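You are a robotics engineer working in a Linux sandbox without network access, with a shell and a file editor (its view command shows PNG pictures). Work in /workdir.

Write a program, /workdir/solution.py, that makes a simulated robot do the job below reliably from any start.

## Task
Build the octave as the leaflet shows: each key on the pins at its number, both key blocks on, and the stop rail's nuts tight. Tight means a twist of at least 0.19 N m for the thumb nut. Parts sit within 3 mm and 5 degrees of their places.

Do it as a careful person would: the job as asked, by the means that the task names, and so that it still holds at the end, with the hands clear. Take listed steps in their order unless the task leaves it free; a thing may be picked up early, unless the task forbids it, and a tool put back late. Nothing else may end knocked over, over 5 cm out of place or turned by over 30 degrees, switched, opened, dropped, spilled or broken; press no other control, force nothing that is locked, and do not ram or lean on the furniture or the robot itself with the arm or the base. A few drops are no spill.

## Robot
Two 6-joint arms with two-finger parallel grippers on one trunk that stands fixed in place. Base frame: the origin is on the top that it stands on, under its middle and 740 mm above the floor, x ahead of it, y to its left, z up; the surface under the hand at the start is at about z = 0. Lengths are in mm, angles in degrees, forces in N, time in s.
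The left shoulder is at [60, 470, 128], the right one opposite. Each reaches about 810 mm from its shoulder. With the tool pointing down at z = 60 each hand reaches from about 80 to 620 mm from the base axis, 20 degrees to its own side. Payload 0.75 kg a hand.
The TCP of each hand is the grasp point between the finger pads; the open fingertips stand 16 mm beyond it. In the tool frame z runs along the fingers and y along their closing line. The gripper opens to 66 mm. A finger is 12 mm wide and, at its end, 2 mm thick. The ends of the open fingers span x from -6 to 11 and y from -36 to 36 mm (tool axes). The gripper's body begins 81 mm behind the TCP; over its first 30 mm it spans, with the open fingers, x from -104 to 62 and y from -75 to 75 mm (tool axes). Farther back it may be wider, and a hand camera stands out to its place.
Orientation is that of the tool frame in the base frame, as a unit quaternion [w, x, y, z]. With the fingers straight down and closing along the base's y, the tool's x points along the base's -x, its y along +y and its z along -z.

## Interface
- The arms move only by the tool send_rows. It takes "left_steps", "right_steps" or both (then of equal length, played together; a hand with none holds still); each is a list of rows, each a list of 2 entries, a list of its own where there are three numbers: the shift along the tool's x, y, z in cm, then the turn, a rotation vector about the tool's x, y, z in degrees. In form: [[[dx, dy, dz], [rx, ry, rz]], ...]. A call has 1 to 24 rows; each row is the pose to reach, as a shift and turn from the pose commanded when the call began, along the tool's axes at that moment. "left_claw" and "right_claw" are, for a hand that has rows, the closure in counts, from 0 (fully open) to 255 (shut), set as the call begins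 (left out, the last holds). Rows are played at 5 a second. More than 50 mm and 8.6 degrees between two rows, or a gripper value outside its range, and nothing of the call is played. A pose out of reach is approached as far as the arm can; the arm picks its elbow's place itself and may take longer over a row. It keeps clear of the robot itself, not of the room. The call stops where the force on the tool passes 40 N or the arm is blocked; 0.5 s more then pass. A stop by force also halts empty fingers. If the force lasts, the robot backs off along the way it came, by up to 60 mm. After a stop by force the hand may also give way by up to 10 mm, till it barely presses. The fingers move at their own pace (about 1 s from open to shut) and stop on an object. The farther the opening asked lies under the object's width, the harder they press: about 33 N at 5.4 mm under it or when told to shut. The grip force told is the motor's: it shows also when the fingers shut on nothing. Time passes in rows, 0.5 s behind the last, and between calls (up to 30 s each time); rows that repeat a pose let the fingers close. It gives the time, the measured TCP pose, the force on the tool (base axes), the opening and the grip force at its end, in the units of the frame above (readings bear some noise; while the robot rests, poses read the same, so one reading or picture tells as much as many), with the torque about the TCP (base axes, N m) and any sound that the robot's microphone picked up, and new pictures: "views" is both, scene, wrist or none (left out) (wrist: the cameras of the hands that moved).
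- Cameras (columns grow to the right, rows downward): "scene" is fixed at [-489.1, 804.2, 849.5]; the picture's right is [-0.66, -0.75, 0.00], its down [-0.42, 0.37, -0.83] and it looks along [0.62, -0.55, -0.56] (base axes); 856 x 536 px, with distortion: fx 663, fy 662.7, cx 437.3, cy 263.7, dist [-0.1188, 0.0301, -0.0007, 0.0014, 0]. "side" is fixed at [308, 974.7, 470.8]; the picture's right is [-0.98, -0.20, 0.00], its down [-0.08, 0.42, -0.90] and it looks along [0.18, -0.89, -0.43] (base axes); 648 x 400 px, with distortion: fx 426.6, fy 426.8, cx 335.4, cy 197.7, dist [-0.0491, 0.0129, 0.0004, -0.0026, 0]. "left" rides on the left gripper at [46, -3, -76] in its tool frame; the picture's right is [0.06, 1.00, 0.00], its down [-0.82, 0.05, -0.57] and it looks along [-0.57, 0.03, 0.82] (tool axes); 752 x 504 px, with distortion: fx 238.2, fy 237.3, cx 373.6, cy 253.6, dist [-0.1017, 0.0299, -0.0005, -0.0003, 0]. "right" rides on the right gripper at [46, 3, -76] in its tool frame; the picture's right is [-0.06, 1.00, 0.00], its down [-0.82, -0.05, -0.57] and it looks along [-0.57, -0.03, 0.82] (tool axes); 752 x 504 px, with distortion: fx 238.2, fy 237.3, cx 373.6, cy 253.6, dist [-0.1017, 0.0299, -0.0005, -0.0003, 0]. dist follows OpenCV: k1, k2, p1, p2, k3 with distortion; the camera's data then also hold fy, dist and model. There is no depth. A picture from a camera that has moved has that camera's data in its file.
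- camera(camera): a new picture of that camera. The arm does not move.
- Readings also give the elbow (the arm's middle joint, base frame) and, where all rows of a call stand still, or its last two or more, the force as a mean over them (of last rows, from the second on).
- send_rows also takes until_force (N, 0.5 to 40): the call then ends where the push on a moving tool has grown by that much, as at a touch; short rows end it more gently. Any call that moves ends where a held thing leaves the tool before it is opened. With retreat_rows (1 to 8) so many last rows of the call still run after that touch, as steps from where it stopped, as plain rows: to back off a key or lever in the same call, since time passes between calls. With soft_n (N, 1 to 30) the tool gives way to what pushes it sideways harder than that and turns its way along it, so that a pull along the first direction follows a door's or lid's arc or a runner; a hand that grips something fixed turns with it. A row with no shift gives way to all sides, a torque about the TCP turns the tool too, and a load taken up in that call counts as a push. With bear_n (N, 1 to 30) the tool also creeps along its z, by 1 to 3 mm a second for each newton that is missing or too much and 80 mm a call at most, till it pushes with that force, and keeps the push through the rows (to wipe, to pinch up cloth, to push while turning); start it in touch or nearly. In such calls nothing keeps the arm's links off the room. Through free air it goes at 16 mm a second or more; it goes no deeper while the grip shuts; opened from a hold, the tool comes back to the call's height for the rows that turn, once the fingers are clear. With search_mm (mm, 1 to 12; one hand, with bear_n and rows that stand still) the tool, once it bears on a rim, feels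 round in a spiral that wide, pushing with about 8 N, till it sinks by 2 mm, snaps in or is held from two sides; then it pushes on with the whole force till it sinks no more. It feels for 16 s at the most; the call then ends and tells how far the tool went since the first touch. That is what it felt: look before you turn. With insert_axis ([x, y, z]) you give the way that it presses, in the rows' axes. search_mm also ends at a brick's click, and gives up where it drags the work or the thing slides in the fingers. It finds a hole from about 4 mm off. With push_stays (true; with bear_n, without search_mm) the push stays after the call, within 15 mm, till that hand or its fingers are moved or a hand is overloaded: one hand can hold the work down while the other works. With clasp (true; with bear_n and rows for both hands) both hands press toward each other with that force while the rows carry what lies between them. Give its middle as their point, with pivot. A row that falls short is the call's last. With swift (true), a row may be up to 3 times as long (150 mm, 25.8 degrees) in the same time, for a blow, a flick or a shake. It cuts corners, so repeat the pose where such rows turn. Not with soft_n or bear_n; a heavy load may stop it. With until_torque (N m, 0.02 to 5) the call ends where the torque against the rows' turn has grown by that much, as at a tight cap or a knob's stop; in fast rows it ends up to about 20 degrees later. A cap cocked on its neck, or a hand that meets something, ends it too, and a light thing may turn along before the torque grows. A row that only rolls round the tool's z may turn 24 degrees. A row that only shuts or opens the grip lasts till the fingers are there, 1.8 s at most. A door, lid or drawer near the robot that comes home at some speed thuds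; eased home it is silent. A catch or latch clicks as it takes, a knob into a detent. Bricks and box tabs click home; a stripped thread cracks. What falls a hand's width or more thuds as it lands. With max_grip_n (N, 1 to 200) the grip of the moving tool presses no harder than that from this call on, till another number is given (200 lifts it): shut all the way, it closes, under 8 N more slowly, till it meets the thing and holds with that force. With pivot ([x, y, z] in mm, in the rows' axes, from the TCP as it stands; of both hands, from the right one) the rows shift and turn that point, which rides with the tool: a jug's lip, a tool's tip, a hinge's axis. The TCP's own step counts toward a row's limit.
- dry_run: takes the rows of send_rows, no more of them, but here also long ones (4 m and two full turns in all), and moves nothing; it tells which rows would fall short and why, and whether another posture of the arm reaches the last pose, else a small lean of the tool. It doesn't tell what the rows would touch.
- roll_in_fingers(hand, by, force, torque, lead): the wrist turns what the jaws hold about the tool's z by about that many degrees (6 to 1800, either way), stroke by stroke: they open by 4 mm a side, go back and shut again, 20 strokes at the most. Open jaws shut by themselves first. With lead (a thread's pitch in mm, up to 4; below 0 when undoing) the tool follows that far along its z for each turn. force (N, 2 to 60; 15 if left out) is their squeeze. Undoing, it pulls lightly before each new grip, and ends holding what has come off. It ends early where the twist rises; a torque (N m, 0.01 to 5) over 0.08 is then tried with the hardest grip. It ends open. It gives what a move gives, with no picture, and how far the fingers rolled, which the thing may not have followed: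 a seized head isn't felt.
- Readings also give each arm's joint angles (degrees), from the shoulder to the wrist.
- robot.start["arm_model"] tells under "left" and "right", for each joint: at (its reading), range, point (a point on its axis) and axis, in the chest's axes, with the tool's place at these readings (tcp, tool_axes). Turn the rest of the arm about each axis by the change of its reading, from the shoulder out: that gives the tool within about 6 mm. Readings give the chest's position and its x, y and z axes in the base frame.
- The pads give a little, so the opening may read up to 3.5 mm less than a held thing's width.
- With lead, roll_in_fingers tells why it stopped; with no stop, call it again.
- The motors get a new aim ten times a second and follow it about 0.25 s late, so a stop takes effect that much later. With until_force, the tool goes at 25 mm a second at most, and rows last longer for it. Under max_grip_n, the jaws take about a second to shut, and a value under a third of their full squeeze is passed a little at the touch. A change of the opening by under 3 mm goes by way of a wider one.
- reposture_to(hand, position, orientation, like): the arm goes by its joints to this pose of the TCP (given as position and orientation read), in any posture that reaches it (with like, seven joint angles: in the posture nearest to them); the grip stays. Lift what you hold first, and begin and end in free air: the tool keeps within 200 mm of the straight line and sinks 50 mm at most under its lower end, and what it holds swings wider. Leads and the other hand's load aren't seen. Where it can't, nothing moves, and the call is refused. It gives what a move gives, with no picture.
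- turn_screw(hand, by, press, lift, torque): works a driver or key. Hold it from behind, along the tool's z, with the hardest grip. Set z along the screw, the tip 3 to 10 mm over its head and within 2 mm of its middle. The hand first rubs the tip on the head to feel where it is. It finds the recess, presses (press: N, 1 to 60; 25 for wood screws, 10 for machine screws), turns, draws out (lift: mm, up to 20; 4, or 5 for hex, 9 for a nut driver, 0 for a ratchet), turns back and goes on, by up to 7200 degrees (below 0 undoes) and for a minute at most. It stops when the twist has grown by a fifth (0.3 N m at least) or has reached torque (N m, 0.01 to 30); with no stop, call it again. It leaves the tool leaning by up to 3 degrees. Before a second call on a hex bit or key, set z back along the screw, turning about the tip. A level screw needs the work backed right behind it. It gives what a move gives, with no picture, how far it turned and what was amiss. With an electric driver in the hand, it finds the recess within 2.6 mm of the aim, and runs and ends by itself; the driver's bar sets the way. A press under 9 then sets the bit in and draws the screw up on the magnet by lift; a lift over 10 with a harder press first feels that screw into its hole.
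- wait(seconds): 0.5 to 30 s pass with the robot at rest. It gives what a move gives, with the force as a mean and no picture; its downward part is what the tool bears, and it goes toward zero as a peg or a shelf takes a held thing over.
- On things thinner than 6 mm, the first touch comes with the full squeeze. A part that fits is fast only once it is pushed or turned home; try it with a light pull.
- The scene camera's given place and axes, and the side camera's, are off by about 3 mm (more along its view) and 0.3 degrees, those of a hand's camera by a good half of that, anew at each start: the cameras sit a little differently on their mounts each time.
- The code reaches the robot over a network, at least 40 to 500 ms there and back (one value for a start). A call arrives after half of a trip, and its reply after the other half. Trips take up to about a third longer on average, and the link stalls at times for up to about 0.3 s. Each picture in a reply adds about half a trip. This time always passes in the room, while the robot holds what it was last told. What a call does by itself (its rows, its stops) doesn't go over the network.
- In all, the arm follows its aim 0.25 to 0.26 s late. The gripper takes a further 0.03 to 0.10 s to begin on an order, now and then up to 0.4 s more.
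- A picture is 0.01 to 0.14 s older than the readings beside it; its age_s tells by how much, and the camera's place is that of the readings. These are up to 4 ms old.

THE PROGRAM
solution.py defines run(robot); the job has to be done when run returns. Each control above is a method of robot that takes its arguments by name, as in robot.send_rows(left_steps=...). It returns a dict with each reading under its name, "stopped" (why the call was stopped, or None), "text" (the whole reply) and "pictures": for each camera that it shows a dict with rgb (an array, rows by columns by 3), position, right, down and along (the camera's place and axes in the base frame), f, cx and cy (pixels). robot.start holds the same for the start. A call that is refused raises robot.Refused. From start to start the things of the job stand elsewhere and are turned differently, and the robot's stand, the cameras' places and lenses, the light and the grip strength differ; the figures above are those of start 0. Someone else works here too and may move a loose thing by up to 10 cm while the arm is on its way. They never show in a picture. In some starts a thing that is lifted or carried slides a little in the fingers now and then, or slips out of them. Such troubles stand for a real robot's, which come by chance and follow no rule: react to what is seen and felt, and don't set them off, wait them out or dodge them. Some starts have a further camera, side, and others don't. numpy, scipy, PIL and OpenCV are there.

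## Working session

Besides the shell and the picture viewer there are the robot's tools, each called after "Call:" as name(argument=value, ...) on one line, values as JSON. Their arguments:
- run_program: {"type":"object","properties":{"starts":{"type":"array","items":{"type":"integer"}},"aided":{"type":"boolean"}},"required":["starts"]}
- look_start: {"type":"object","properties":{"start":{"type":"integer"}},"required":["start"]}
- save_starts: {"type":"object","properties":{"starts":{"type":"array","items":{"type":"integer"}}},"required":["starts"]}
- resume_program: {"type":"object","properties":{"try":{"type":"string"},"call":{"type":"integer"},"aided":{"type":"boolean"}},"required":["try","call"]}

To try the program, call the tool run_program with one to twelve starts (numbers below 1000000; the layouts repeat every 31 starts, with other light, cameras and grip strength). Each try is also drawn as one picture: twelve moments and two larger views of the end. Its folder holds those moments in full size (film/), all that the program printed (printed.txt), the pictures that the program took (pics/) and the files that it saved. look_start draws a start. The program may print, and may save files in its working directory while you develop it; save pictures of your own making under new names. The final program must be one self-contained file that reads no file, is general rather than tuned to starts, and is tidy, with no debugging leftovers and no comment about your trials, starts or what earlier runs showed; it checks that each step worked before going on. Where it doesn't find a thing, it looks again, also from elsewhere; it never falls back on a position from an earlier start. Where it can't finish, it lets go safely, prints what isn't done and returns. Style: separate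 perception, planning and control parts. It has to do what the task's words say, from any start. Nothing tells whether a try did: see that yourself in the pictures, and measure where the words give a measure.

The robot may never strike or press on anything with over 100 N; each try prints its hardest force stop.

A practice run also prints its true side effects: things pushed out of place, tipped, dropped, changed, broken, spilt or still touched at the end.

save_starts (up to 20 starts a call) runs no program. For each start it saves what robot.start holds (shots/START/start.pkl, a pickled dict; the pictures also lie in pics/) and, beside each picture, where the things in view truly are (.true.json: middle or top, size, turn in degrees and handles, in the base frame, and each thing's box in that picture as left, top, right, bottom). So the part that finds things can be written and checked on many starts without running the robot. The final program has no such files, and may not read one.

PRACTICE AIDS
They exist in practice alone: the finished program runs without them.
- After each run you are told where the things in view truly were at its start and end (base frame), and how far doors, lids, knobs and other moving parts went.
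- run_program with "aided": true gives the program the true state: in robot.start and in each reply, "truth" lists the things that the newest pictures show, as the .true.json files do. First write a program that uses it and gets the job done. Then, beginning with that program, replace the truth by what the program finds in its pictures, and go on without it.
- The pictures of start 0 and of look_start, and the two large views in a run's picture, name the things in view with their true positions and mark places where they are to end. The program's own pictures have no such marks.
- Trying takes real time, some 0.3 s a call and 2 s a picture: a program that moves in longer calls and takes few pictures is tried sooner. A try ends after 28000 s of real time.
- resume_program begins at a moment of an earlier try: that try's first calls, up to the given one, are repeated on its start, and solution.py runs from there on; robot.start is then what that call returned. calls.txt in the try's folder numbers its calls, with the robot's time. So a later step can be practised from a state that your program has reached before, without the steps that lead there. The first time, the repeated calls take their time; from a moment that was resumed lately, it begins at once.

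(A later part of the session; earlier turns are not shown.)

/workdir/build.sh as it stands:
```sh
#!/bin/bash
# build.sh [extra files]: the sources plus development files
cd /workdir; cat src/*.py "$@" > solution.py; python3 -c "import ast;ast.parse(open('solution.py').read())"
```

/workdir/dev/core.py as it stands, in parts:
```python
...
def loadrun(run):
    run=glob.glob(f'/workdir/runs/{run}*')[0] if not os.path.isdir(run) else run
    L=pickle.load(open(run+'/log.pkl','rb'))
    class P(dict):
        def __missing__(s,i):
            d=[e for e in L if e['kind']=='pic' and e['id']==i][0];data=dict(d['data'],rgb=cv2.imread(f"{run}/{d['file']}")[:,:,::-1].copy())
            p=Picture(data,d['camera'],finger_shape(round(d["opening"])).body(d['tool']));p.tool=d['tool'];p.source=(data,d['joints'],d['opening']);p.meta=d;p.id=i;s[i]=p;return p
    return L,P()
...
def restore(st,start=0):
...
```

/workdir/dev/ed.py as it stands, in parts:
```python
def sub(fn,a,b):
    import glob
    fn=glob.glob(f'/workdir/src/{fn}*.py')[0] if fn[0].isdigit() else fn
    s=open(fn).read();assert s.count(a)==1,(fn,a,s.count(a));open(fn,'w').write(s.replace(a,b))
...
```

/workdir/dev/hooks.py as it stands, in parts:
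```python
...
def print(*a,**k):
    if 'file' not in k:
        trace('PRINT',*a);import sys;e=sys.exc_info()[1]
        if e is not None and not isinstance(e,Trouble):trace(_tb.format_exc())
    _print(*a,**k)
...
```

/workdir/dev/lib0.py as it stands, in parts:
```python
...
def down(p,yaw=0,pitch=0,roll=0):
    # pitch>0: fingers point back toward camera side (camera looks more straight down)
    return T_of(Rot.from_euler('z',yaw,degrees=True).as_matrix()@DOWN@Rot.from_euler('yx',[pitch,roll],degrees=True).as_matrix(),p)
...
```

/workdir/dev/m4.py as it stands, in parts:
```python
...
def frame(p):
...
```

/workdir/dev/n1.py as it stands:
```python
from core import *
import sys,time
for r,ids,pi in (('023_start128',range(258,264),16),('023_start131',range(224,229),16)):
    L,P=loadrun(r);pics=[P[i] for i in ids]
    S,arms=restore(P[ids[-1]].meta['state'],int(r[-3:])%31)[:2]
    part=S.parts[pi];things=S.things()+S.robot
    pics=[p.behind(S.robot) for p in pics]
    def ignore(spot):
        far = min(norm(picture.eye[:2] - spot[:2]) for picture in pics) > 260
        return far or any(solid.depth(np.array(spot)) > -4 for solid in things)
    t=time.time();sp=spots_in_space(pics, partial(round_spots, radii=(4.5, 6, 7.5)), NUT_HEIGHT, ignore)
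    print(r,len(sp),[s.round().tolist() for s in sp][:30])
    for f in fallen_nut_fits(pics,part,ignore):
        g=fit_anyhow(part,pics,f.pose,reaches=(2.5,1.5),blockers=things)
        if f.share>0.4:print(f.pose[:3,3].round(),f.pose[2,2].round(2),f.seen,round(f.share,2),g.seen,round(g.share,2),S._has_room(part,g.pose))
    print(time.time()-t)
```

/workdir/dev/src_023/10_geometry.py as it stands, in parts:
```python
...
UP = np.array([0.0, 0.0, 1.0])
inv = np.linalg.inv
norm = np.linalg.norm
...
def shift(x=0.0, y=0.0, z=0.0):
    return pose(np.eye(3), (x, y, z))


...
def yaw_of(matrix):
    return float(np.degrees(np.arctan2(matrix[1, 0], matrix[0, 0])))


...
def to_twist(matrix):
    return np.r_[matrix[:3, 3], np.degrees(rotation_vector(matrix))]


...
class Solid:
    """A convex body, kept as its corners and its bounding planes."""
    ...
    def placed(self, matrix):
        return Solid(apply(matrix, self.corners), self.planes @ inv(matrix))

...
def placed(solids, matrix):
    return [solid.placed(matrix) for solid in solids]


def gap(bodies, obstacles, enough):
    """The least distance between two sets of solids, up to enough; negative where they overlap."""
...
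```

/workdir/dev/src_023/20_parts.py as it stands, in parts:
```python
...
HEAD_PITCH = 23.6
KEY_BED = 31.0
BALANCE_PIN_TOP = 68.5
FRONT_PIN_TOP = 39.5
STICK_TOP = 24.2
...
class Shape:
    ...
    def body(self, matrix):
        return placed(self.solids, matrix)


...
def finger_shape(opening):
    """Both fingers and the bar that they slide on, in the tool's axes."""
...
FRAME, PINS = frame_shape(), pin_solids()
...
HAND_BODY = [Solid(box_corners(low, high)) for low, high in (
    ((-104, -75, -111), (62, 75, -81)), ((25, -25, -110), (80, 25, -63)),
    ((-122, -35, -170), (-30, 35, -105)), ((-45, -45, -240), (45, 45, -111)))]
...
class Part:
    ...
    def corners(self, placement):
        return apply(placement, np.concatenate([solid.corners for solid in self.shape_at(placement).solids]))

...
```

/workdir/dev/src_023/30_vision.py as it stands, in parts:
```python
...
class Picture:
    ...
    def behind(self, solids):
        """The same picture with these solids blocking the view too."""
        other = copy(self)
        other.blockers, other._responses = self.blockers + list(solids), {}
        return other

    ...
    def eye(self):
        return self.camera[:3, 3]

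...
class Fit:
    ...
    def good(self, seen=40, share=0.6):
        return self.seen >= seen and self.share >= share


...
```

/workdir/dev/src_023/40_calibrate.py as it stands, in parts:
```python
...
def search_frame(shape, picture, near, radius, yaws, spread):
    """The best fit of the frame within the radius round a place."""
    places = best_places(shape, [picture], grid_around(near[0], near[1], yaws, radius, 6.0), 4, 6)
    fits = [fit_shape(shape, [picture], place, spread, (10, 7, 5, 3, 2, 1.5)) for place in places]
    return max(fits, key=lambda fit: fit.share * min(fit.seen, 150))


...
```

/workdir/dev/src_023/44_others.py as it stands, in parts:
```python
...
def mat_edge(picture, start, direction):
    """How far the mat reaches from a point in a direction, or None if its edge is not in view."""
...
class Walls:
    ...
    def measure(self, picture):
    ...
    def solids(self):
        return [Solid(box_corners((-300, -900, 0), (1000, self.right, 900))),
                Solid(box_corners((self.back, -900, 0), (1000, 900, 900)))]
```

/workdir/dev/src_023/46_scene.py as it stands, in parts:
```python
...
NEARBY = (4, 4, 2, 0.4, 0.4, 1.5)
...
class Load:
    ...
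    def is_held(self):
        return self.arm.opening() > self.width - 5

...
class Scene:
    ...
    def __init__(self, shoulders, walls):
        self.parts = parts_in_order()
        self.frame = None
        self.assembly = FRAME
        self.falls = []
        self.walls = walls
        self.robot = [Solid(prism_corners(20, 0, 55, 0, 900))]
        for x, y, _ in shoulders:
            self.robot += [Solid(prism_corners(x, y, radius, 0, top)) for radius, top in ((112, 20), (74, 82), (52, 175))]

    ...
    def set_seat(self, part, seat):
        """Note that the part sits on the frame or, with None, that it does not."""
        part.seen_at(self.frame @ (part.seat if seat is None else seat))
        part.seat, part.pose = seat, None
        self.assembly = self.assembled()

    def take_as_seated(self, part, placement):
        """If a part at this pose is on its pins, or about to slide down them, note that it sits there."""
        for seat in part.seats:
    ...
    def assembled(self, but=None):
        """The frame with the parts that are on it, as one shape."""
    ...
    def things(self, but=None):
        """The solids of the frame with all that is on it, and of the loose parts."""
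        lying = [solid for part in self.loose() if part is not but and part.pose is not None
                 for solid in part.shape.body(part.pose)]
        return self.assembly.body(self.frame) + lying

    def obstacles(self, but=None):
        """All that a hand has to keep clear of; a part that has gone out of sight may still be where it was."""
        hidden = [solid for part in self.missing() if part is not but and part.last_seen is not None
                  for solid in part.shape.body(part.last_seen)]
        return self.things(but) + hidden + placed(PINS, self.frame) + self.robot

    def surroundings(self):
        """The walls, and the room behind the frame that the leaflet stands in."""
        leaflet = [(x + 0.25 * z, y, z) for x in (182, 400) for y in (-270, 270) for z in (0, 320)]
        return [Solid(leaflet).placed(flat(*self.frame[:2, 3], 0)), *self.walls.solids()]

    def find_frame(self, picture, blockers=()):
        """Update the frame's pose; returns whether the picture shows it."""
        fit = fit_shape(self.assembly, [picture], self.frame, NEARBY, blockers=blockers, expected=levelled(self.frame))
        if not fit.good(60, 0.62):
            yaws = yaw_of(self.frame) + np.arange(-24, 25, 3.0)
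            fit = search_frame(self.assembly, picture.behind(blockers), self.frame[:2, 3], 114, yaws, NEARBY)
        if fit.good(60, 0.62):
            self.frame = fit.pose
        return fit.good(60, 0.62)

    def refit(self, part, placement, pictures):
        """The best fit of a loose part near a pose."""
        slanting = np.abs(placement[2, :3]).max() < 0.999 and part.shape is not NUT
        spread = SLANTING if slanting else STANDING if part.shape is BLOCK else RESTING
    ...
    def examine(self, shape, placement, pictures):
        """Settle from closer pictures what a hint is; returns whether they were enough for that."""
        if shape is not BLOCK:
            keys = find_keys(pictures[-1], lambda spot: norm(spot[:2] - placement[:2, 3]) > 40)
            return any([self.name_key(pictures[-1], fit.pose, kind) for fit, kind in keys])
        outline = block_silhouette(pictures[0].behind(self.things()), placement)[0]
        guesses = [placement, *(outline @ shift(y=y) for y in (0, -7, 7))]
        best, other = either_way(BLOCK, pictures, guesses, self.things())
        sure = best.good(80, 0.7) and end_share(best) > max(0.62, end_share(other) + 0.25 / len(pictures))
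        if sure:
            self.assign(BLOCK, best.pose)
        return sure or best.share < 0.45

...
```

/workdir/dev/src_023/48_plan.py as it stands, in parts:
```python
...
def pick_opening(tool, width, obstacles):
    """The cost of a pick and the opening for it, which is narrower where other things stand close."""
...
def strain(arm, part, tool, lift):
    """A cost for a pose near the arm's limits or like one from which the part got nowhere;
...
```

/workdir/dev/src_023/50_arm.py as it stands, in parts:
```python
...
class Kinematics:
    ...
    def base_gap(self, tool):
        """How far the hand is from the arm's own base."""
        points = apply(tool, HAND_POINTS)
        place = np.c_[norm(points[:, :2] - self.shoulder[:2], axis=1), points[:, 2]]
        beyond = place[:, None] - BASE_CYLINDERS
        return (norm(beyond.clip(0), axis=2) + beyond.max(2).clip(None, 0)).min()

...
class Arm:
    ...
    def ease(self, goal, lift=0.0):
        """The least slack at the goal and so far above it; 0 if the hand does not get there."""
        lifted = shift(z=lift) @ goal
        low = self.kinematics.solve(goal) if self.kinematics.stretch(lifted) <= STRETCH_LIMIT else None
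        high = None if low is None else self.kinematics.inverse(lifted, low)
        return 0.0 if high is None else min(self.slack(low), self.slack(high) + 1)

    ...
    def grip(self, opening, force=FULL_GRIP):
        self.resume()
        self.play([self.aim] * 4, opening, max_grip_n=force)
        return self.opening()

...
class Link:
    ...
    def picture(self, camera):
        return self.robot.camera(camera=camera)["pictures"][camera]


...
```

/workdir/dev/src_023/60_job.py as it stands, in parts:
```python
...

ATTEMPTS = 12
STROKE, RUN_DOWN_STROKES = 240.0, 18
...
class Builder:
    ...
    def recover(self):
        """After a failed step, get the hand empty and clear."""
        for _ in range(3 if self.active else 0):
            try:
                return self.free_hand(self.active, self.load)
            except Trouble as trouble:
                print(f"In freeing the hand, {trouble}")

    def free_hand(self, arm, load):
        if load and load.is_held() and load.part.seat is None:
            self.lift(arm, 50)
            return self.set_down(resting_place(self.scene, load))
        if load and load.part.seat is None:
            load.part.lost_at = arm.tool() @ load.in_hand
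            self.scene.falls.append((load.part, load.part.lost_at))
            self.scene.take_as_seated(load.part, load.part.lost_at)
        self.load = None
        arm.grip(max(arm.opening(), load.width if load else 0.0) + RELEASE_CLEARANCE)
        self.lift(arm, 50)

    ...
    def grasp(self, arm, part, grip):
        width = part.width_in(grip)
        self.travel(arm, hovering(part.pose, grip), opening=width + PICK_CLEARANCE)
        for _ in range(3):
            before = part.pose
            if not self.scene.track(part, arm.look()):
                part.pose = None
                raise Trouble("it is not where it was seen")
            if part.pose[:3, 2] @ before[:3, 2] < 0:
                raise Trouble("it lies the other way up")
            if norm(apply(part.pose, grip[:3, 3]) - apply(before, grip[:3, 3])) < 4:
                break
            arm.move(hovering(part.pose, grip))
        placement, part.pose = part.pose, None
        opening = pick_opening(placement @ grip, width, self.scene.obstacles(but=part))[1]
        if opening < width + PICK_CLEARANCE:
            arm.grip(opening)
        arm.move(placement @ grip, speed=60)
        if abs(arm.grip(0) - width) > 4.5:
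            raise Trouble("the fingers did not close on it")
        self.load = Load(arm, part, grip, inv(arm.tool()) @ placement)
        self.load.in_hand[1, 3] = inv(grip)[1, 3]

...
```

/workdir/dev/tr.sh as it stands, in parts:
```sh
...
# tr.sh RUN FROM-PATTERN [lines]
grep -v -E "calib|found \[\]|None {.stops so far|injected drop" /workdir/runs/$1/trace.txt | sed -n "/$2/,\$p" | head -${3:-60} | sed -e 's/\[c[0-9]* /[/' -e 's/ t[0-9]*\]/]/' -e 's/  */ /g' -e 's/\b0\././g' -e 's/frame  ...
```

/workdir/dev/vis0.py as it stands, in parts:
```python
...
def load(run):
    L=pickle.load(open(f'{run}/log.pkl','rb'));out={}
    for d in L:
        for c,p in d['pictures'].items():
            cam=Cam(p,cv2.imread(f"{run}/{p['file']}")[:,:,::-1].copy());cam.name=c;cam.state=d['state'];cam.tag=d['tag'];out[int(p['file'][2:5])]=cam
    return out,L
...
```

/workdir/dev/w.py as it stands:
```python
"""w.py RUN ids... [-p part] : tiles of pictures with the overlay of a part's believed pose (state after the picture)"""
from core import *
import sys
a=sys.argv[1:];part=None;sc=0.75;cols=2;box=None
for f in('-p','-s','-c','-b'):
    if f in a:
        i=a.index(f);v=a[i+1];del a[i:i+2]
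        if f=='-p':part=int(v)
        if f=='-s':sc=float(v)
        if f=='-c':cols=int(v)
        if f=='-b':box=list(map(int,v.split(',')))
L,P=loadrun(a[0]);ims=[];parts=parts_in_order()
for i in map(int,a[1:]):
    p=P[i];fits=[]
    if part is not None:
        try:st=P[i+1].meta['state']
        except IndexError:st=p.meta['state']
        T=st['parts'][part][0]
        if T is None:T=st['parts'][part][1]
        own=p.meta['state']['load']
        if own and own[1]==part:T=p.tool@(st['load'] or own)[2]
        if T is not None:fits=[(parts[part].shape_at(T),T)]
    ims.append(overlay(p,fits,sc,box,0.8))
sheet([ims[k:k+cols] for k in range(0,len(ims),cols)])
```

```bash
cd /workdir; grep -A34 "p144 .*===== right key block" runs/023_start133/trace.txt | grep -v -E "load|rel |found \[\]" | sed -e 's/\[c[0-9]* /[/' -e 's/  */ /g' -e 's/\b0\././g'| cut -c1-260; grep -h "plan (" runs/023_start*/trace.txt | awk -F', ' '$2>12' | wc -l;  for f in runs/023_start*/trace.txt; do grep -A1 "=====" $f | grep -B1 -E "plan \('[a-z]*', ([1-9][0-9]+)\." | sed -e 's/\[c[0-9]* /[/' | cut -c1-130 | sed "s/^/${f:14:3} /"; done
```

```text
[p144 t807] ===== right key block [264.7, -550.4, -.8, -8.8]
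[p144 t807] plan ('right', 106.0, 'x-28 z37.0 cam-0 zdir[ .34 -. -.94]', [270.0, -300.0, .0, -179.8])
[p145 t836] track True [('163/.92', [265.8, -550.4, .3, -8.7])]
[p145 t839] REPLY send_rows None {'right hand out of reach, approached as far as the arm can': "row 3 (row 3: the arm would meet the robot's body; short by 4.0 mm and .0 degrees)"}
[p145 t839] PRINT right key block: right hand out of reach, approached as far as the arm can
[p145 t844] look_over 0 right key block [265.8, -550.4, .3, -8.7]
[p148 t877] review []
[p149 t891] examine block [266.1, -549.2, -.2, -8.6] True [(247, .95, .87, -9), (247, .66, .32, 171)]
[p149 t891] plan ('right', 126.8, 'x-14 z37.0 cam-0 zdir[ .34 -. -.94]', [270.0, -300.0, .0, 90.2])
[p150 t916] track True [('190/.94', [266.3, -550.4, .6, -8.6])]
[p150 t920] grasped 39.6 40
[p152 t933] put_down [270.0, -300.0, .0, 90.2] 39.6
[p152 t939] plan ('right', .4, 'x0 z37.0 cam180 zdir[ . . -1.]', None)
[p153 t949] track True [('190/.96', [270.1, -297.8, .4, 90.3])]
[p153 t953] grasped 39.6 40
14
124 [p150 t779] ===== right key block [229.1, -524.2, -0.6, 125.8]
124 [p150 t779] plan ('right', 30.0, 'x0 z37.0 cam180 zdir[-0.17  0.   -0.98]', None)
125 [p183 t980] ===== right key block [297.5, -566.8, -1.3, 150.2]
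125 [p183 t980] plan ('right', 10.2, 'x12 z37.0 cam180 zdir[-0.34  0.   -0.94]', None)
127 [p225 t1397] ===== right thumb nut [568.6, -564.3, -0.2, 0.0]
127 [p225 t1397] plan ('right', 14.7, 'x-2 z6.2 cam180 zdir[-0.5   0.   -0.87]', [270.0, -210.0, 0.0, -90.0])
128 [p169 t838] ===== right key block [241.7, -530.2, -1.1, 156.0]
128 [p169 t838] plan ('right', 52.2, 'x-24 z37.0 cam180 zdir[-0.34  0.   -0.94]', None)
131 [p160 t818] ===== right key block [276.0, -536.0, -1.4, -45.6]
131 [p160 t818] plan ('right', 16.2, 'x-14 z37.0 cam-0 zdir[ 0.34 -0.   -0.94]', [270.0, -300.0, 0.0, 177.7])
133 [p144 t807] ===== right key block [264.7, -550.4, -0.8, -8.8]
133 [p144 t807] plan ('right', 106.0, 'x-28 z37.0 cam-0 zdir[ 0.34 -0.   -0.94]', [270.0, -300.0, 0.0, -179.8])
```

```bash
cd /workdir/dev; cat > n2.py <<'E'
from core import *
for r,i in (('023_start133',145),('023_start133',150),('023_start128',170),('023_start124',151)):
    L,P=loadrun(r);S,arms=restore(P[i].meta['state'],int(r[-3:])%31);part=S.parts[13];arm=arms[1]
    tool=shift(z=-30)@P[i].tool
    B=placed(HAND_BODY,tool);F=finger_shape(54).body(tool)
    print(r,tool[:3,3].round(),S.walls.right,'wall',round(gap(B,S.walls.solids(),50),1),round(gap(F,S.walls.solids(),50),1),'robot',round(gap(B,S.robot,50),1),round(gap(F,S.robot,50),1),'base_gap',arm.kinematics.base_gap(tool),'ease',arm.ease(tool,30),strain(arm,part,tool,30),pick_opening(tool,40,S.obstacles(but=part)+S.surroundings()))
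E
python3 n2.py; sed -n '/^HAND_BODY/,/^def finger/p;/^def finger_shape/,/^def key_seat/p' ../src/20_parts.py; grep -n -A12 "def base_gap" ../src/50_arm.py; python3 w.py 023_start133 145 150 -p 13 -s 0.8
```

```text
023_start133 [ 229. -545.   51.] -590.0 wall -33.6 -10.8 robot -34.5 50 base_gap 37.466436375696404 ease 4.016451173963996 2.524439884092837 (np.float64(100.32207304488047), 45.0)
023_start133 [ 243. -548.   54.] -590.0 wall -36.8 -14.0 robot -23.7 50 base_gap 44.71887394868091 ease 8.530080795727287 0.11104575807411579 (np.float64(123.60438594321181), 45.0)
023_start128 [ 256. -536.   51.] -590.0 wall -27.2 2.3 robot -20.0 50 base_gap 41.92133144796753 ease 5.820668611495137 0.9482054915577591 (np.float64(45.20431975502381), 54.0)
023_start124 [ 225. -520.   52.] -590.0 wall -12.0 23.3 robot -15.2 42.7 base_gap 28.73425049311959 ease 4.621863316423056 5.628565758004557 (np.float64(24.711584246459214), 54.0)
def finger_shape(opening):
    """Both fingers and the bar that they slide on, in the tool's axes."""
    shape = Shape()
    tip = [(7.3, 0, 16), (-2.1, 0, 16), (7.3, 3, 16), (-2.1, 3, 16)]
    blade = tip + [(-24, 6.2, -45), (-21, 6.2, -62), (19, 4, -39), (19, 25, -39), (-12, 25, -60)]
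    knuckle = [(x, y, z) for x, z in ((20, -39), (27, -46), (30, -55), (22, -63), (-19, -62)) for y in (4.5, 25)]
    carriage = [(x, y, z) for x, y, z in ((22, 5, -60), (22, 24, -60), (-19, 6, -60), (-19, 24, -60),
                                          (27, 5, -80), (27, 30, -80), (-19, 6.5, -80), (-19, 30, -80))]
    shape.box((-19, -55, -81), (12, 55, -72.5))
    for sign in (1, -1):
        def place(points):
            return (np.array(points, float) + (0, opening / 2, 0)) * (1, sign, 1)
        shape.solids += [Solid(place(points)) for points in (blade, knuckle, carriage)]
        toward_camera = unit((1, 0, -1))
        shape.edge(*place([(6.5, 0.08, 16), (-1.5, 0.04, 16)]), toward_camera, (0, -sign, 0), DARKER, 1.2)
        shape.edge(*place([(-2.15, 0.04, 16), (-24.05, 6.21, -45)]), toward_camera, (0, -sign, 0), DARKER, 2.5)
        shape.edge(*place([(7.25, 4.21, 16), (14.6, 17.19, -18)]), toward_camera, (0, sign, 0), DARKER, 2)
    return shape


def key_seat(number):
HAND_BODY = [Solid(box_corners(low, high)) for low, high in (
    ((-104, -75, -111), (62, 75, -81)), ((25, -25, -110), (80, 25, -63)),
    ((-122, -35, -170), (-30, 35, -105)), ((-45, -45, -240), (45, 45, -111)))]


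def hand_pose(x, y, z, yaw=0.0, lean=0.0):
    """Fingers down; at yaw 0 the camera is on the side of -x and looks toward +x.
    A positive lean swings the fingers toward the camera's side."""
    return flat(x, y, yaw, z) @ turn("y", 180 + lean)


def grip_pose(x, z, yaw, lean, tilt=0.0, centred=False):
    """The tool's pose on a part with the fingertips at x and z; centred puts the tool's axis there."""
    return shift(x, 0, z) @ turn("x", tilt) @ hand_pose(0, 0, 0, yaw, lean) @ shift(0 if centred else -2.5, 0, -16)


def end_grips(x, z):
    """Grips near both ends of a long part, with the hand leaning out beyond the end."""
    return [(lean / 20, turn("z", end) @ grip_pose(x, z, yaw, lean * sign))
            for lean in (15, 30, 40, 50) for end in (0, 180) for yaw, sign in ((0, 1), (180, -1))]


def face_grips(quarter, middle, depth, xs, leans=(0, -20, 20)):
    """Grips from above on a long part that lies so many quarter turns from upright,
    with the fingertips so far over the middle of its cross-section."""
    return [(abs(x - xs[0]) / 25 + abs(lean) / 12,
             shift(z=middle) @ turn("x", -90 * quarter) @ grip_pose(x, depth + abs(lean) / 20, yaw, lean))
            for x in xs for lean in leans for yaw in (0, 180)]


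def button_grips(slants):
    """Grips on the ends of a key's button, with the hand slanting so far toward one of the key's flanks."""
    grips = []
    for slant, yaw in product(slants, (90, -90)):
        cos, sin = np.cos(np.radians(slant)), np.sin(np.radians(slant))
        tip = shift(11, np.sign(slant) * min(4.7 * cos - 4.5 * abs(sin), 0.0), STICK_TOP + 0.3 + 4.7 * abs(sin))
        grips.append((abs(slant) / 60, tip @ turn("x", -slant) @ grip_pose(0, 0, yaw, 0)))
    return grips


def quarter_turns(placement):
    """By how many quarter turns about its length a part lies from upright, 0 to 3."""
    return round(np.degrees(np.arctan2(placement[2, 1], placement[2, 2])) / 90) % 4


def stands_plainly(placement):
    """Whether a part stands on its foot on the table."""
    return placement[2, 2] > 0.999 and abs(placement[2, 3]) < 5


def is_plain(grip):
    """Whether a grip takes a part from its top and by its flanks."""
    return abs(grip[1, 1]) > 0.8 and grip[2, 2] < 0


class Part:
    """A loose part.

    place is its pose on the frame, and turns are the yaws that leave it looking the same.
    entry is the height over its place at which it meets its pins, and play the misalignment
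    allowed there (x and y in mm, yaw in degrees). grips are tool poses on the part, each with
    a cost; fetch_grips serve only to carry it nearer, slide_grips to draw it over the table,
    and righting_grips to turn it over. slants are those, in degrees, from which it settles
    on its foot and on its flank.
    """

    def __init__(self, name, shape, toppled, side, width, place, entry, play, slants, grips, fetch_grips, righting_grips,
                 slide_grips=(), turns=(0,)):
        self.name, self.shape, self.side, self.width = name, shape, side, width
        self._shapes = [shape] + [toppled(turn("x", 90 * quarter)[2, :3].round()) for quarter in (1, 2, 3)]
        low, high = self.corners(np.eye(4)).min(0), self.corners(np.eye(4)).max(0)
        self.middle, self.length = (low + high) / 2, high[0] - low[0]
        self.turns = [turn("z", yaw) for yaw in turns]
        self.seats = [place @ turned for turned in self.turns]
        self.entry, self.play, self.slants = entry, np.array(play), slants
        self.grips = sorted(grips, key=lambda pair: pair[0])
        self.fetch_grips = sorted([*grips, *fetch_grips], key=lambda pair: pair[0])
        self.righting_grips, self.slide_grips = righting_grips, slide_grips
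        self.dead_ends = []
        self.number = None
        self.pose = None
        self.last_seen = None
        self.lost_at = None
        self.seat = None

    def seen_at(self, placement):
        self.pose = self.last_seen = self.lost_at = placement

    def shape_at(self, placement):
        """The shape with the edges that show when the part lies so."""
        return self._shapes[quarter_turns(placement)]

    def corners(self, placement):
        return apply(placement, np.concatenate([solid.corners for solid in self.shape_at(placement).solids]))

    def resting(self, roll):
        """The pose at which the part, rolled so far about its length, touches the table round the origin."""
        rolled = turn("x", roll) @ shift(z=-self.middle[2])
        return shift(z=-self.corners(rolled)[:, 2].min()) @ rolled

    def settled(self, placement):
        """Where the part comes to lie when it is let go at a slant on a level surface."""
        lying = levelled(placement) @ self.resting(90 * quarter_turns(placement))
        before, after = self.corners(placement), self.corners(lying)
        lowest = before[:, 2].argmin()
        return shift(*(before - after)[lowest, :2], before[lowest, 2]) @ lying

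    def rolled(self, placement, degrees):
        """The pose turned about the part's length."""
        return placement @ shift(*self.middle) @ turn("x", degrees) @ shift(*-self.middle)

    def width_in(self, grip):
        """How wide the part is between the fingertips of this grip."""
        if self.shape is NUT or is_plain(grip):
            return self.width
        line = np.linspace(-33, 33, 133)
        points = apply(grip, [(x, y, 14) for x in (-1, 6) for y in line]).reshape(2, -1, 3)
        inside = line[np.max([solid.depth(points).max(0) for solid in self.shape.solids], 0) > -0.3]
        return np.ptp(inside) if len(inside) else self.width


def key_part(number):
    spots = [(x, BUTTON_TOP) for x in (-3, 3, 9, 15, 21, 27)] + [(44, STICK_TOP)]
    spots += [(-45, 26.6), (-70, 26.6)] if number in NATURALS else []
    attitudes = [(abs(lean - 8) / 12, 180, lean) for lean in (-20, -10, 0, 8, 15, 21, 26, 30, 34)]
    attitudes += [(1 + abs(lean - 5) / 8, 0, lean) for lean in (-32, -26, -20, -13, -5, 5, 15)]
    grips = [(cost + abs(x - 12) / 25, grip_pose(x, top - 8 + abs(lean) / 25, yaw, lean))
             for x, top in spots for cost, yaw, lean in attitudes]
    righting = button_grips([sign * slant for sign in (1, -1) for slant in (35, 45, 52, 58, 64, 70)])
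    righting += face_grips(2, STICK_TOP / 2, 4, (11,))
    for quarter in (1, 3):
        righting += face_grips(quarter, BUTTON_TOP / 2, -2, (11,)) + face_grips(quarter, STICK_TOP / 2, -2, (44,))
    part = Part(f"key {number}", KEY_SHAPES[number], partial(toppled_key, number), "left" if number <= 6 else "right", 13,
                key_seat(number), BALANCE_PIN_TOP - KEY_BED, (0.8, 0.65, 0.18), ((0, 8, 16), (0, 20, 40)),
                grips, [(2 + cost, grip) for cost, grip in button_grips((0, 20, -20))], righting, end_grips(110, 14))
    part.number = number
    return part


def block_part(side, sign):
    """The grips for seating keep the block's square end in the camera's view."""
    def grips(spots, leans=(0, -10, 10, -20, 20, -30, 30)):
        return [(abs(x) / 15 + abs(lean) / 12, grip_pose(x, BLOCK_HEIGHT - 11, yaw, lean))
                for x, yaw in spots for lean in leans]
    righting = [grip for quarter, depth in ((1, 8), (2, 12), (3, 8))
                for grip in face_grips(quarter, BLOCK_HEIGHT / 2, depth, (0, -25, 25), (0, -20, 20, -35, 35))]
    return Part(f"{side} key block", BLOCK, toppled_block, side, 40, shift(BLOCK_X, sign * STUD_Y, BOARD_TOP),
                DOWEL_TOP - BOARD_TOP, (0.9, 0.7, 0.4), ((0, 26, 31), (0, 30, 40)),
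                grips([(-24, 0), (-12, 0), (0, 0), (12, 0), (24, 0), (18, 180), (28, 180)]),
                grips([(-28, 180), (-14, 180), (0, 180)]) + grips(product((-28, 0, 28), (0, 180)), (-40, 40)),
                righting, end_grips(64, 29))


def rail_part():
    """The grips for seating keep both of the rail's holes in the camera's view."""
    grips = [(abs(x + 55) / 20 + abs(lean + 10) / 12, grip_pose(x, 2.5 + abs(lean) / 15, 0, lean))
             for x in (-55, -68) for lean in (-34, -28, -20, -10, 0)]
    anywhere = [(1 + abs(x) / 40 + abs(lean) / 12 + abs(tilt) / 3, grip_pose(x, 3 + abs(lean) / 15 + abs(tilt) / 6, 0, lean, tilt))
                for x in (0, -50, 50) for lean in (-25, 0, 25) for tilt in (-20, -15, -9, 0, 9, 15, 20)]
    righting = [grip for quarter in (1, 2, 3) for grip in face_grips(quarter, RAIL_HEIGHT / 2, -0.5, (0, 50))]
    return Part("stop rail", RAIL, toppled_rail, "left", 14, flat(STUD_X, 0, 90, COLLAR_TOP), STUD_TOP - COLLAR_TOP,
                (0.5, 0.5, 0.15), ((0, 38), (0, 36)), grips, anywhere, righting, end_grips(108, 5), (0, 180))


def nut_part(side, sign):
    def grips(leans):
        return [(abs(lean) / 10, grip_pose(0, 2.5 + abs(lean) / 12, 0, lean, centred=True)) for lean in leans]
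    righting = [(abs(abs(lean) - 36) / 30, shift(z=NUT_HEIGHT - RIM_HEIGHT / 2) @ turn("x", -90 * quarter)
                 @ grip_pose(0, rise, yaw, lean) @ shift(z=beyond))
                for quarter, rise, beyond in ((1, 0, 4), (2, 1.5, 1.5), (3, 0, 4))
                for yaw in (90, -90) for lean in (0, -30, 30, -36, 36, -42, 42)]
    return Part(f"{side} thumb nut", NUT, toppled_nut, "right", 26, shift(STUD_X, sign * STUD_Y, NUT_SEAT),
                STUD_TOP - NUT_SEAT, (0.6, 0.6, 180), ((0, 6, 12), (0, 5, 10)),
                grips([0]), grips([10, 20, 30, -10, -20]), righting, turns=range(0, 360, 30))


def parts_in_order():
    sides = (("left", 1), ("right", -1))
    return [*map(key_part, KEYS), *(block_part(*side) for side in sides), rail_part(),
            *(nut_part(*side) for side in sides[::-1])]


82:    def base_gap(self, tool):
83-        """How far the hand is from the arm's own base."""
84-        points = apply(tool, HAND_POINTS)
85-        place = np.c_[norm(points[:, :2] - self.shoulder[:2], axis=1), points[:, 2]]
86-        beyond = place[:, None] - BASE_CYLINDERS
87-        return (norm(beyond.clip(0), axis=2) + beyond.max(2).clip(None, 0)).min()
88-
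89-    def gravity(self, joints):
90-        """Roughly the torque of the arm's weight about each joint, in N m."""
91-        tool, axes, points = self.chain(joints)
92-        weights = ((1, (points[1] + points[2]) / 2, 8.0), (2, (points[2] + points[4]) / 2, 9.0),
93-                   (5, (points[4] + tool[:3, 3]) / 2, 8.0))
94-        return np.array([sum(force * np.cross(centre - points[j], -UP) @ axes[j]
```

View /workdir/v/a.png

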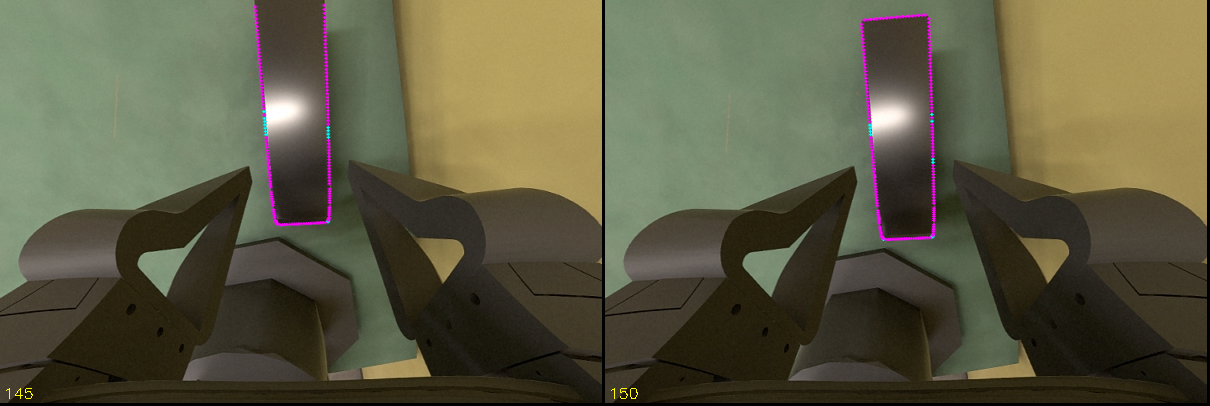

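```bash
cd /workdir; sed -n '/^class Walls/,$p' src/44_others.py; for f in runs/023_start*/trace.txt; do echo ${f:14:3} $(grep -o -E "\] -[56][0-9]+ [78][0-9]+$" $f | uniq | tr -d ']\n'); done
```

```text
class Walls:
    """The walls at the right and the back, taken to be near till the mat's edges have been seen."""

    def __init__(self):
        self.right, self.back = -590.0, 740.0
        self._right_edges, self._back_edges = [], []

    def measure(self, picture):
        if picture.eye[1] < -400:
            self._right_edges += filter(None, [mat_edge(picture, (450, -480), (0, -1))])
        self._back_edges += filter(None, [mat_edge(picture, (640, np.sign(picture.eye[1]) * 450), (1, 0))])
        if self._right_edges:
            self.right = min(-580.0, -475 - np.median(self._right_edges))
        if self._back_edges:
            self.back = max(730.0, 635 + np.median(self._back_edges))

    def solids(self):
        return [Solid(box_corners((-300, -900, 0), (1000, self.right, 900))),
                Solid(box_corners((self.back, -900, 0), (1000, 900, 900)))]


122 -590 740 -590 789 -643 789 -643 792 -643 795 -643 796 -643 797 -644 796 -644 795
123 -590 740 -590 789 -590 790 -641 791 -641 792 -641 791 -641 792 -641 791 -640 791 -641 791 -640 791
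124 -590 740 -590 795 -590 793 -641 793 -641 794 -641 795
125 -590 740 -590 789 -639 789 -639 786 -639 783
126 -590 740 -590 777 -590 775 -590 777 -590 786 -590 777 -590 786
127 -590 740 -590 797 -590 795 -590 793 -590 794 -590 793 -590 794 -590 795 -590 794 -590 793 -590 794 -590 795
128 -590 740 -590 793 -590 795 -590 797 -590 795 -641 795 -641 797 -641 795 -641 794 -641 793 -641 794 -641 795
129 -590 740 -590 795 -643 794 -643 795 -643 794 -643 793
130 -590 740 -590 795 -590 794 -590 793
131 -590 740 -590 793 -590 791 -590 793 -641 793
132 -590 740 -590 795 -641 795
133 -590 740 -590 801 -590 803 -590 801 -590 796 -590 791 -590 796 -590 801 -590 796 -590 791 -590 793
```

```bash
cd /workdir; sed -n '/^def mat_edge/,/^class Walls/p' src/44_others.py; sed -n '/^def against_mat/,/^def /p' src/44_others.py src/42_keys.py src/30_vision.py | head -24; cd dev; cat > n3.py <<'E'
from core import *
for s in (122,126,127,130,133):
    L,P=loadrun(f'023_start{s}');o=[]
    for i in range(1,40):
        p=P[i]
        if p.eye[1]<-300:o.append((i,p.eye[:2].round().astype(int).tolist(),mat_edge(p,(450,-480),(0,-1))))
    print(s,o[:7])
E
python3 n3.py
```

```text
def mat_edge(picture, start, direction):
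    """How far the mat reaches from a point in a direction, or None if its edge is not in view."""
    heading = np.degrees(np.arctan2(direction[1], direction[0]))
    colours, valid, _ = top_view(picture, flat(*start, heading), (0, 260), (-120, 120), 0.0, 2.0)
    if valid[:30].sum() < 300:
        return None
    red = redness(colours)
    green = red < np.median(red[:30][valid[:30]]) + 0.17
    seen = valid.sum(1)
    beyond = (seen >= 15) & ((green & valid).sum(1) < 0.15 * seen)
    lasting = np.flatnonzero(np.convolve(beyond, np.ones(10), "valid") == 10)
    return 2.0 * lasting[0] if len(lasting) else None


class Walls:
def against_mat(colours, valid):
    """How much redder, bluer and darker than the mat each point of a view is."""
    red, green, blue = np.moveaxis(np.log(colours.clip(0) + 12), -1, 0)
    layers = red - green, blue - green, -green
    mat = valid & (layers[0] < np.percentile(layers[0][valid], 15) + 0.08)
    return [layer - np.median(layer[mat]) for layer in layers]


def block_colour(red, blue, dark):
122 [(13, [426, -365], None), (14, [425, -505], None), (15, [339, -407], np.float64(170.0)), (16, [523, -436], np.float64(168.0)), (17, [254, -455], None)]
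126 [(13, [429, -367], None), (14, [429, -507], None), (15, [271, -316], np.float64(122.0))]
127 [(13, [429, -365], None), (14, [431, -505], None), (15, [387, -410], np.float64(164.0))]
130 [(13, [427, -363], None), (14, [425, -505], None), (15, [354, -419], np.float64(172.0))]
133 [(13, [427, -369], None), (14, [427, -508], None), (15, [287, -416], np.float64(162.0))]
```

```bash
cd /workdir; sed -n '/^def key_shape/,/^def toppled_key/p' src/20_parts.py | grep -n -E "box|Solid|solids"; python3 - <<'E'
exec(open('dev/ed.py').read())
sub('20','KEY_BED = 31.0\n','KEY_BED = 31.0\nKEY_DIP = 0.08  # how far a key can be pressed, per mm in front of its balance pin\n')
sub('46','''        self.assembly = FRAME
''','''        self.assembly, self.firm = FRAME, FRAME.solids
''')
sub('46','''        self.assembly = self.assembled()
''','''        self.assembly = self.assembled()
        seated = [other for other in self.parts if other.seat is not None]
        self.firm = FRAME.solids + [solid for other in seated for solid in placed(other.pressed(), other.seat)]
''')
sub('46','''        """The solids of the frame with all that is on it, and of the loose parts."""''','''        """The solids of the frame with all that is on it and does not give way, and of the loose parts."""''')
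sub('46','return self.assembly.body(self.frame) + lying','return placed(self.firm, self.frame) + lying')
sub('20','''    def resting(self, roll):''','''    def pressed(self):
        """The part's solids when a weight lies on it in its place: a key's front goes down."""
        dip = KEY_DIP if self.number else 0.0
        return [Solid(solid.corners + np.outer(dip * solid.corners[:, 0].clip(None, 0), UP)) for solid in self.shape.solids]

    def resting(self, roll):''')
sub('46','''        if not fit.good(60, 0.62):
            yaws = yaw_of(self.frame) + np.arange(-24, 25, 3.0)
            fit = search_frame(self.assembly, picture.behind(blockers), self.frame[:2, 3], 114, yaws, NEARBY)
        if fit.good(60, 0.62):
            self.frame = fit.pose
        return fit.good(60, 0.62)
''','''        if not fit.good(60, 0.62):
            yaws = yaw_of(self.frame) + np.arange(-24, 25, 3.0)
            other = search_frame(self.assembly, picture.behind(blockers), self.frame[:2, 3], 114, yaws, NEARBY)
            fit = other if other.good(60, 0.62) else fit
        unmoved = norm(to_twist(inv(self.frame) @ fit.pose)) < 2.5
        found = fit.good(60, 0.62) or (unmoved and fit.good(400, 0.52))
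        if found:
            self.frame = fit.pose
        return found
''')
sub('46','''        """Settle from closer pictures what a hint is; returns whether they were enough for that."""
''','''        """Settle from closer pictures what a hint is; returns whether they were enough for that."""
        self.walls.measure(pictures[-1])
''')
sub('60','ATTEMPTS = 12','ATTEMPTS = 18')
sub('60','''        """After a failed step, get the hand empty and clear."""
        for _ in range(3 if self.active else 0):
            try:
                return self.free_hand(self.active, self.load)
''','''        """After a failed step, get the hand empty and clear. What cannot be carried off is let go where it is."""
        for attempt in range(3 if self.active else 0):
            try:
                return self.free_hand(self.active, self.load, carry_off=attempt == 0)
''')
sub('60','''    def free_hand(self, arm, load):
        if load and load.is_held() and load.part.seat is None:''','''    def free_hand(self, arm, load, carry_off):
        if carry_off and load and load.is_held() and load.part.seat is None:''')
sub('60','''        if abs(arm.grip(0) - width) > 4.5:
            raise''','''        if abs(arm.grip(0) - width) > 4.5:
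            part.dead_ends.append(placement @ grip)
            raise''')
E
./build.sh; python3 dev/names.py; cd dev; python3 n1.py | awk '$0 ~ /True/ || /023/' | cut -c1-70 | head -12
```

```text
6:    shape.box((-176 if natural else -124.8, -half, 0), (154.2, half, STICK_TOP))
7:    shape.box((-8.9, -half, 0), (31, half, BUTTON_TOP))
8:    shape.box((131, -3.5, 24), (138, 3.5, 35.4))
21:        shape.box((-176, right, 0), (-127, left, 26.6))
22:        shape.box((-127, -tail, 0), (-29, tail, 26.6))
31:        foot = box_corners((-124.8, -5.9, 24), (-27.5, 5.9, STICK_TOP))
32:        top = box_corners((-118.7, -4, 36.8), (-27.5, 4, 37))
33:        shape.solids.append(Solid(np.r_[foot, top]))
undefined set()
unused []
unknown attrs set()
duplicates []
023_start128 36 [[245.0, -70.0, 61.0], [277.0, -49.0, 102.0], [280.0, 
[246. -69.  47.] 1.0 430 0.62 431 0.63 True
[246. -70.  61.] -1.0 526 0.87 526 0.88 True
[ 383. -141.   99.] -1.0 443 0.43 443 0.45 True
[392. -60.  81.] -1.0 294 0.51 254 0.54 True
[246. -69.  48.] 1.0 428 0.6 430 0.63 True
[246. -70.  62.] -1.0 524 0.88 526 0.88 True
[ 383. -169.   39.] 1.0 385 0.41 15 0.2 True
[245. -69.  47.] 1.0 430 0.61 431 0.63 True
[246. -70.  61.] -1.0 526 0.88 526 0.88 True
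023_start131 42 [[228.0, 31.0, 61.0], [394.0, -33.0, 68.0], [379.0, -1
[229.  31.  48.] 1.0 334 0.97 333 0.97 True
```

```bash
cd /workdir; ./build.sh; cp -r src dev/src_024; cp solution.py dev/sol_024.py
```

```text
(no output)
```

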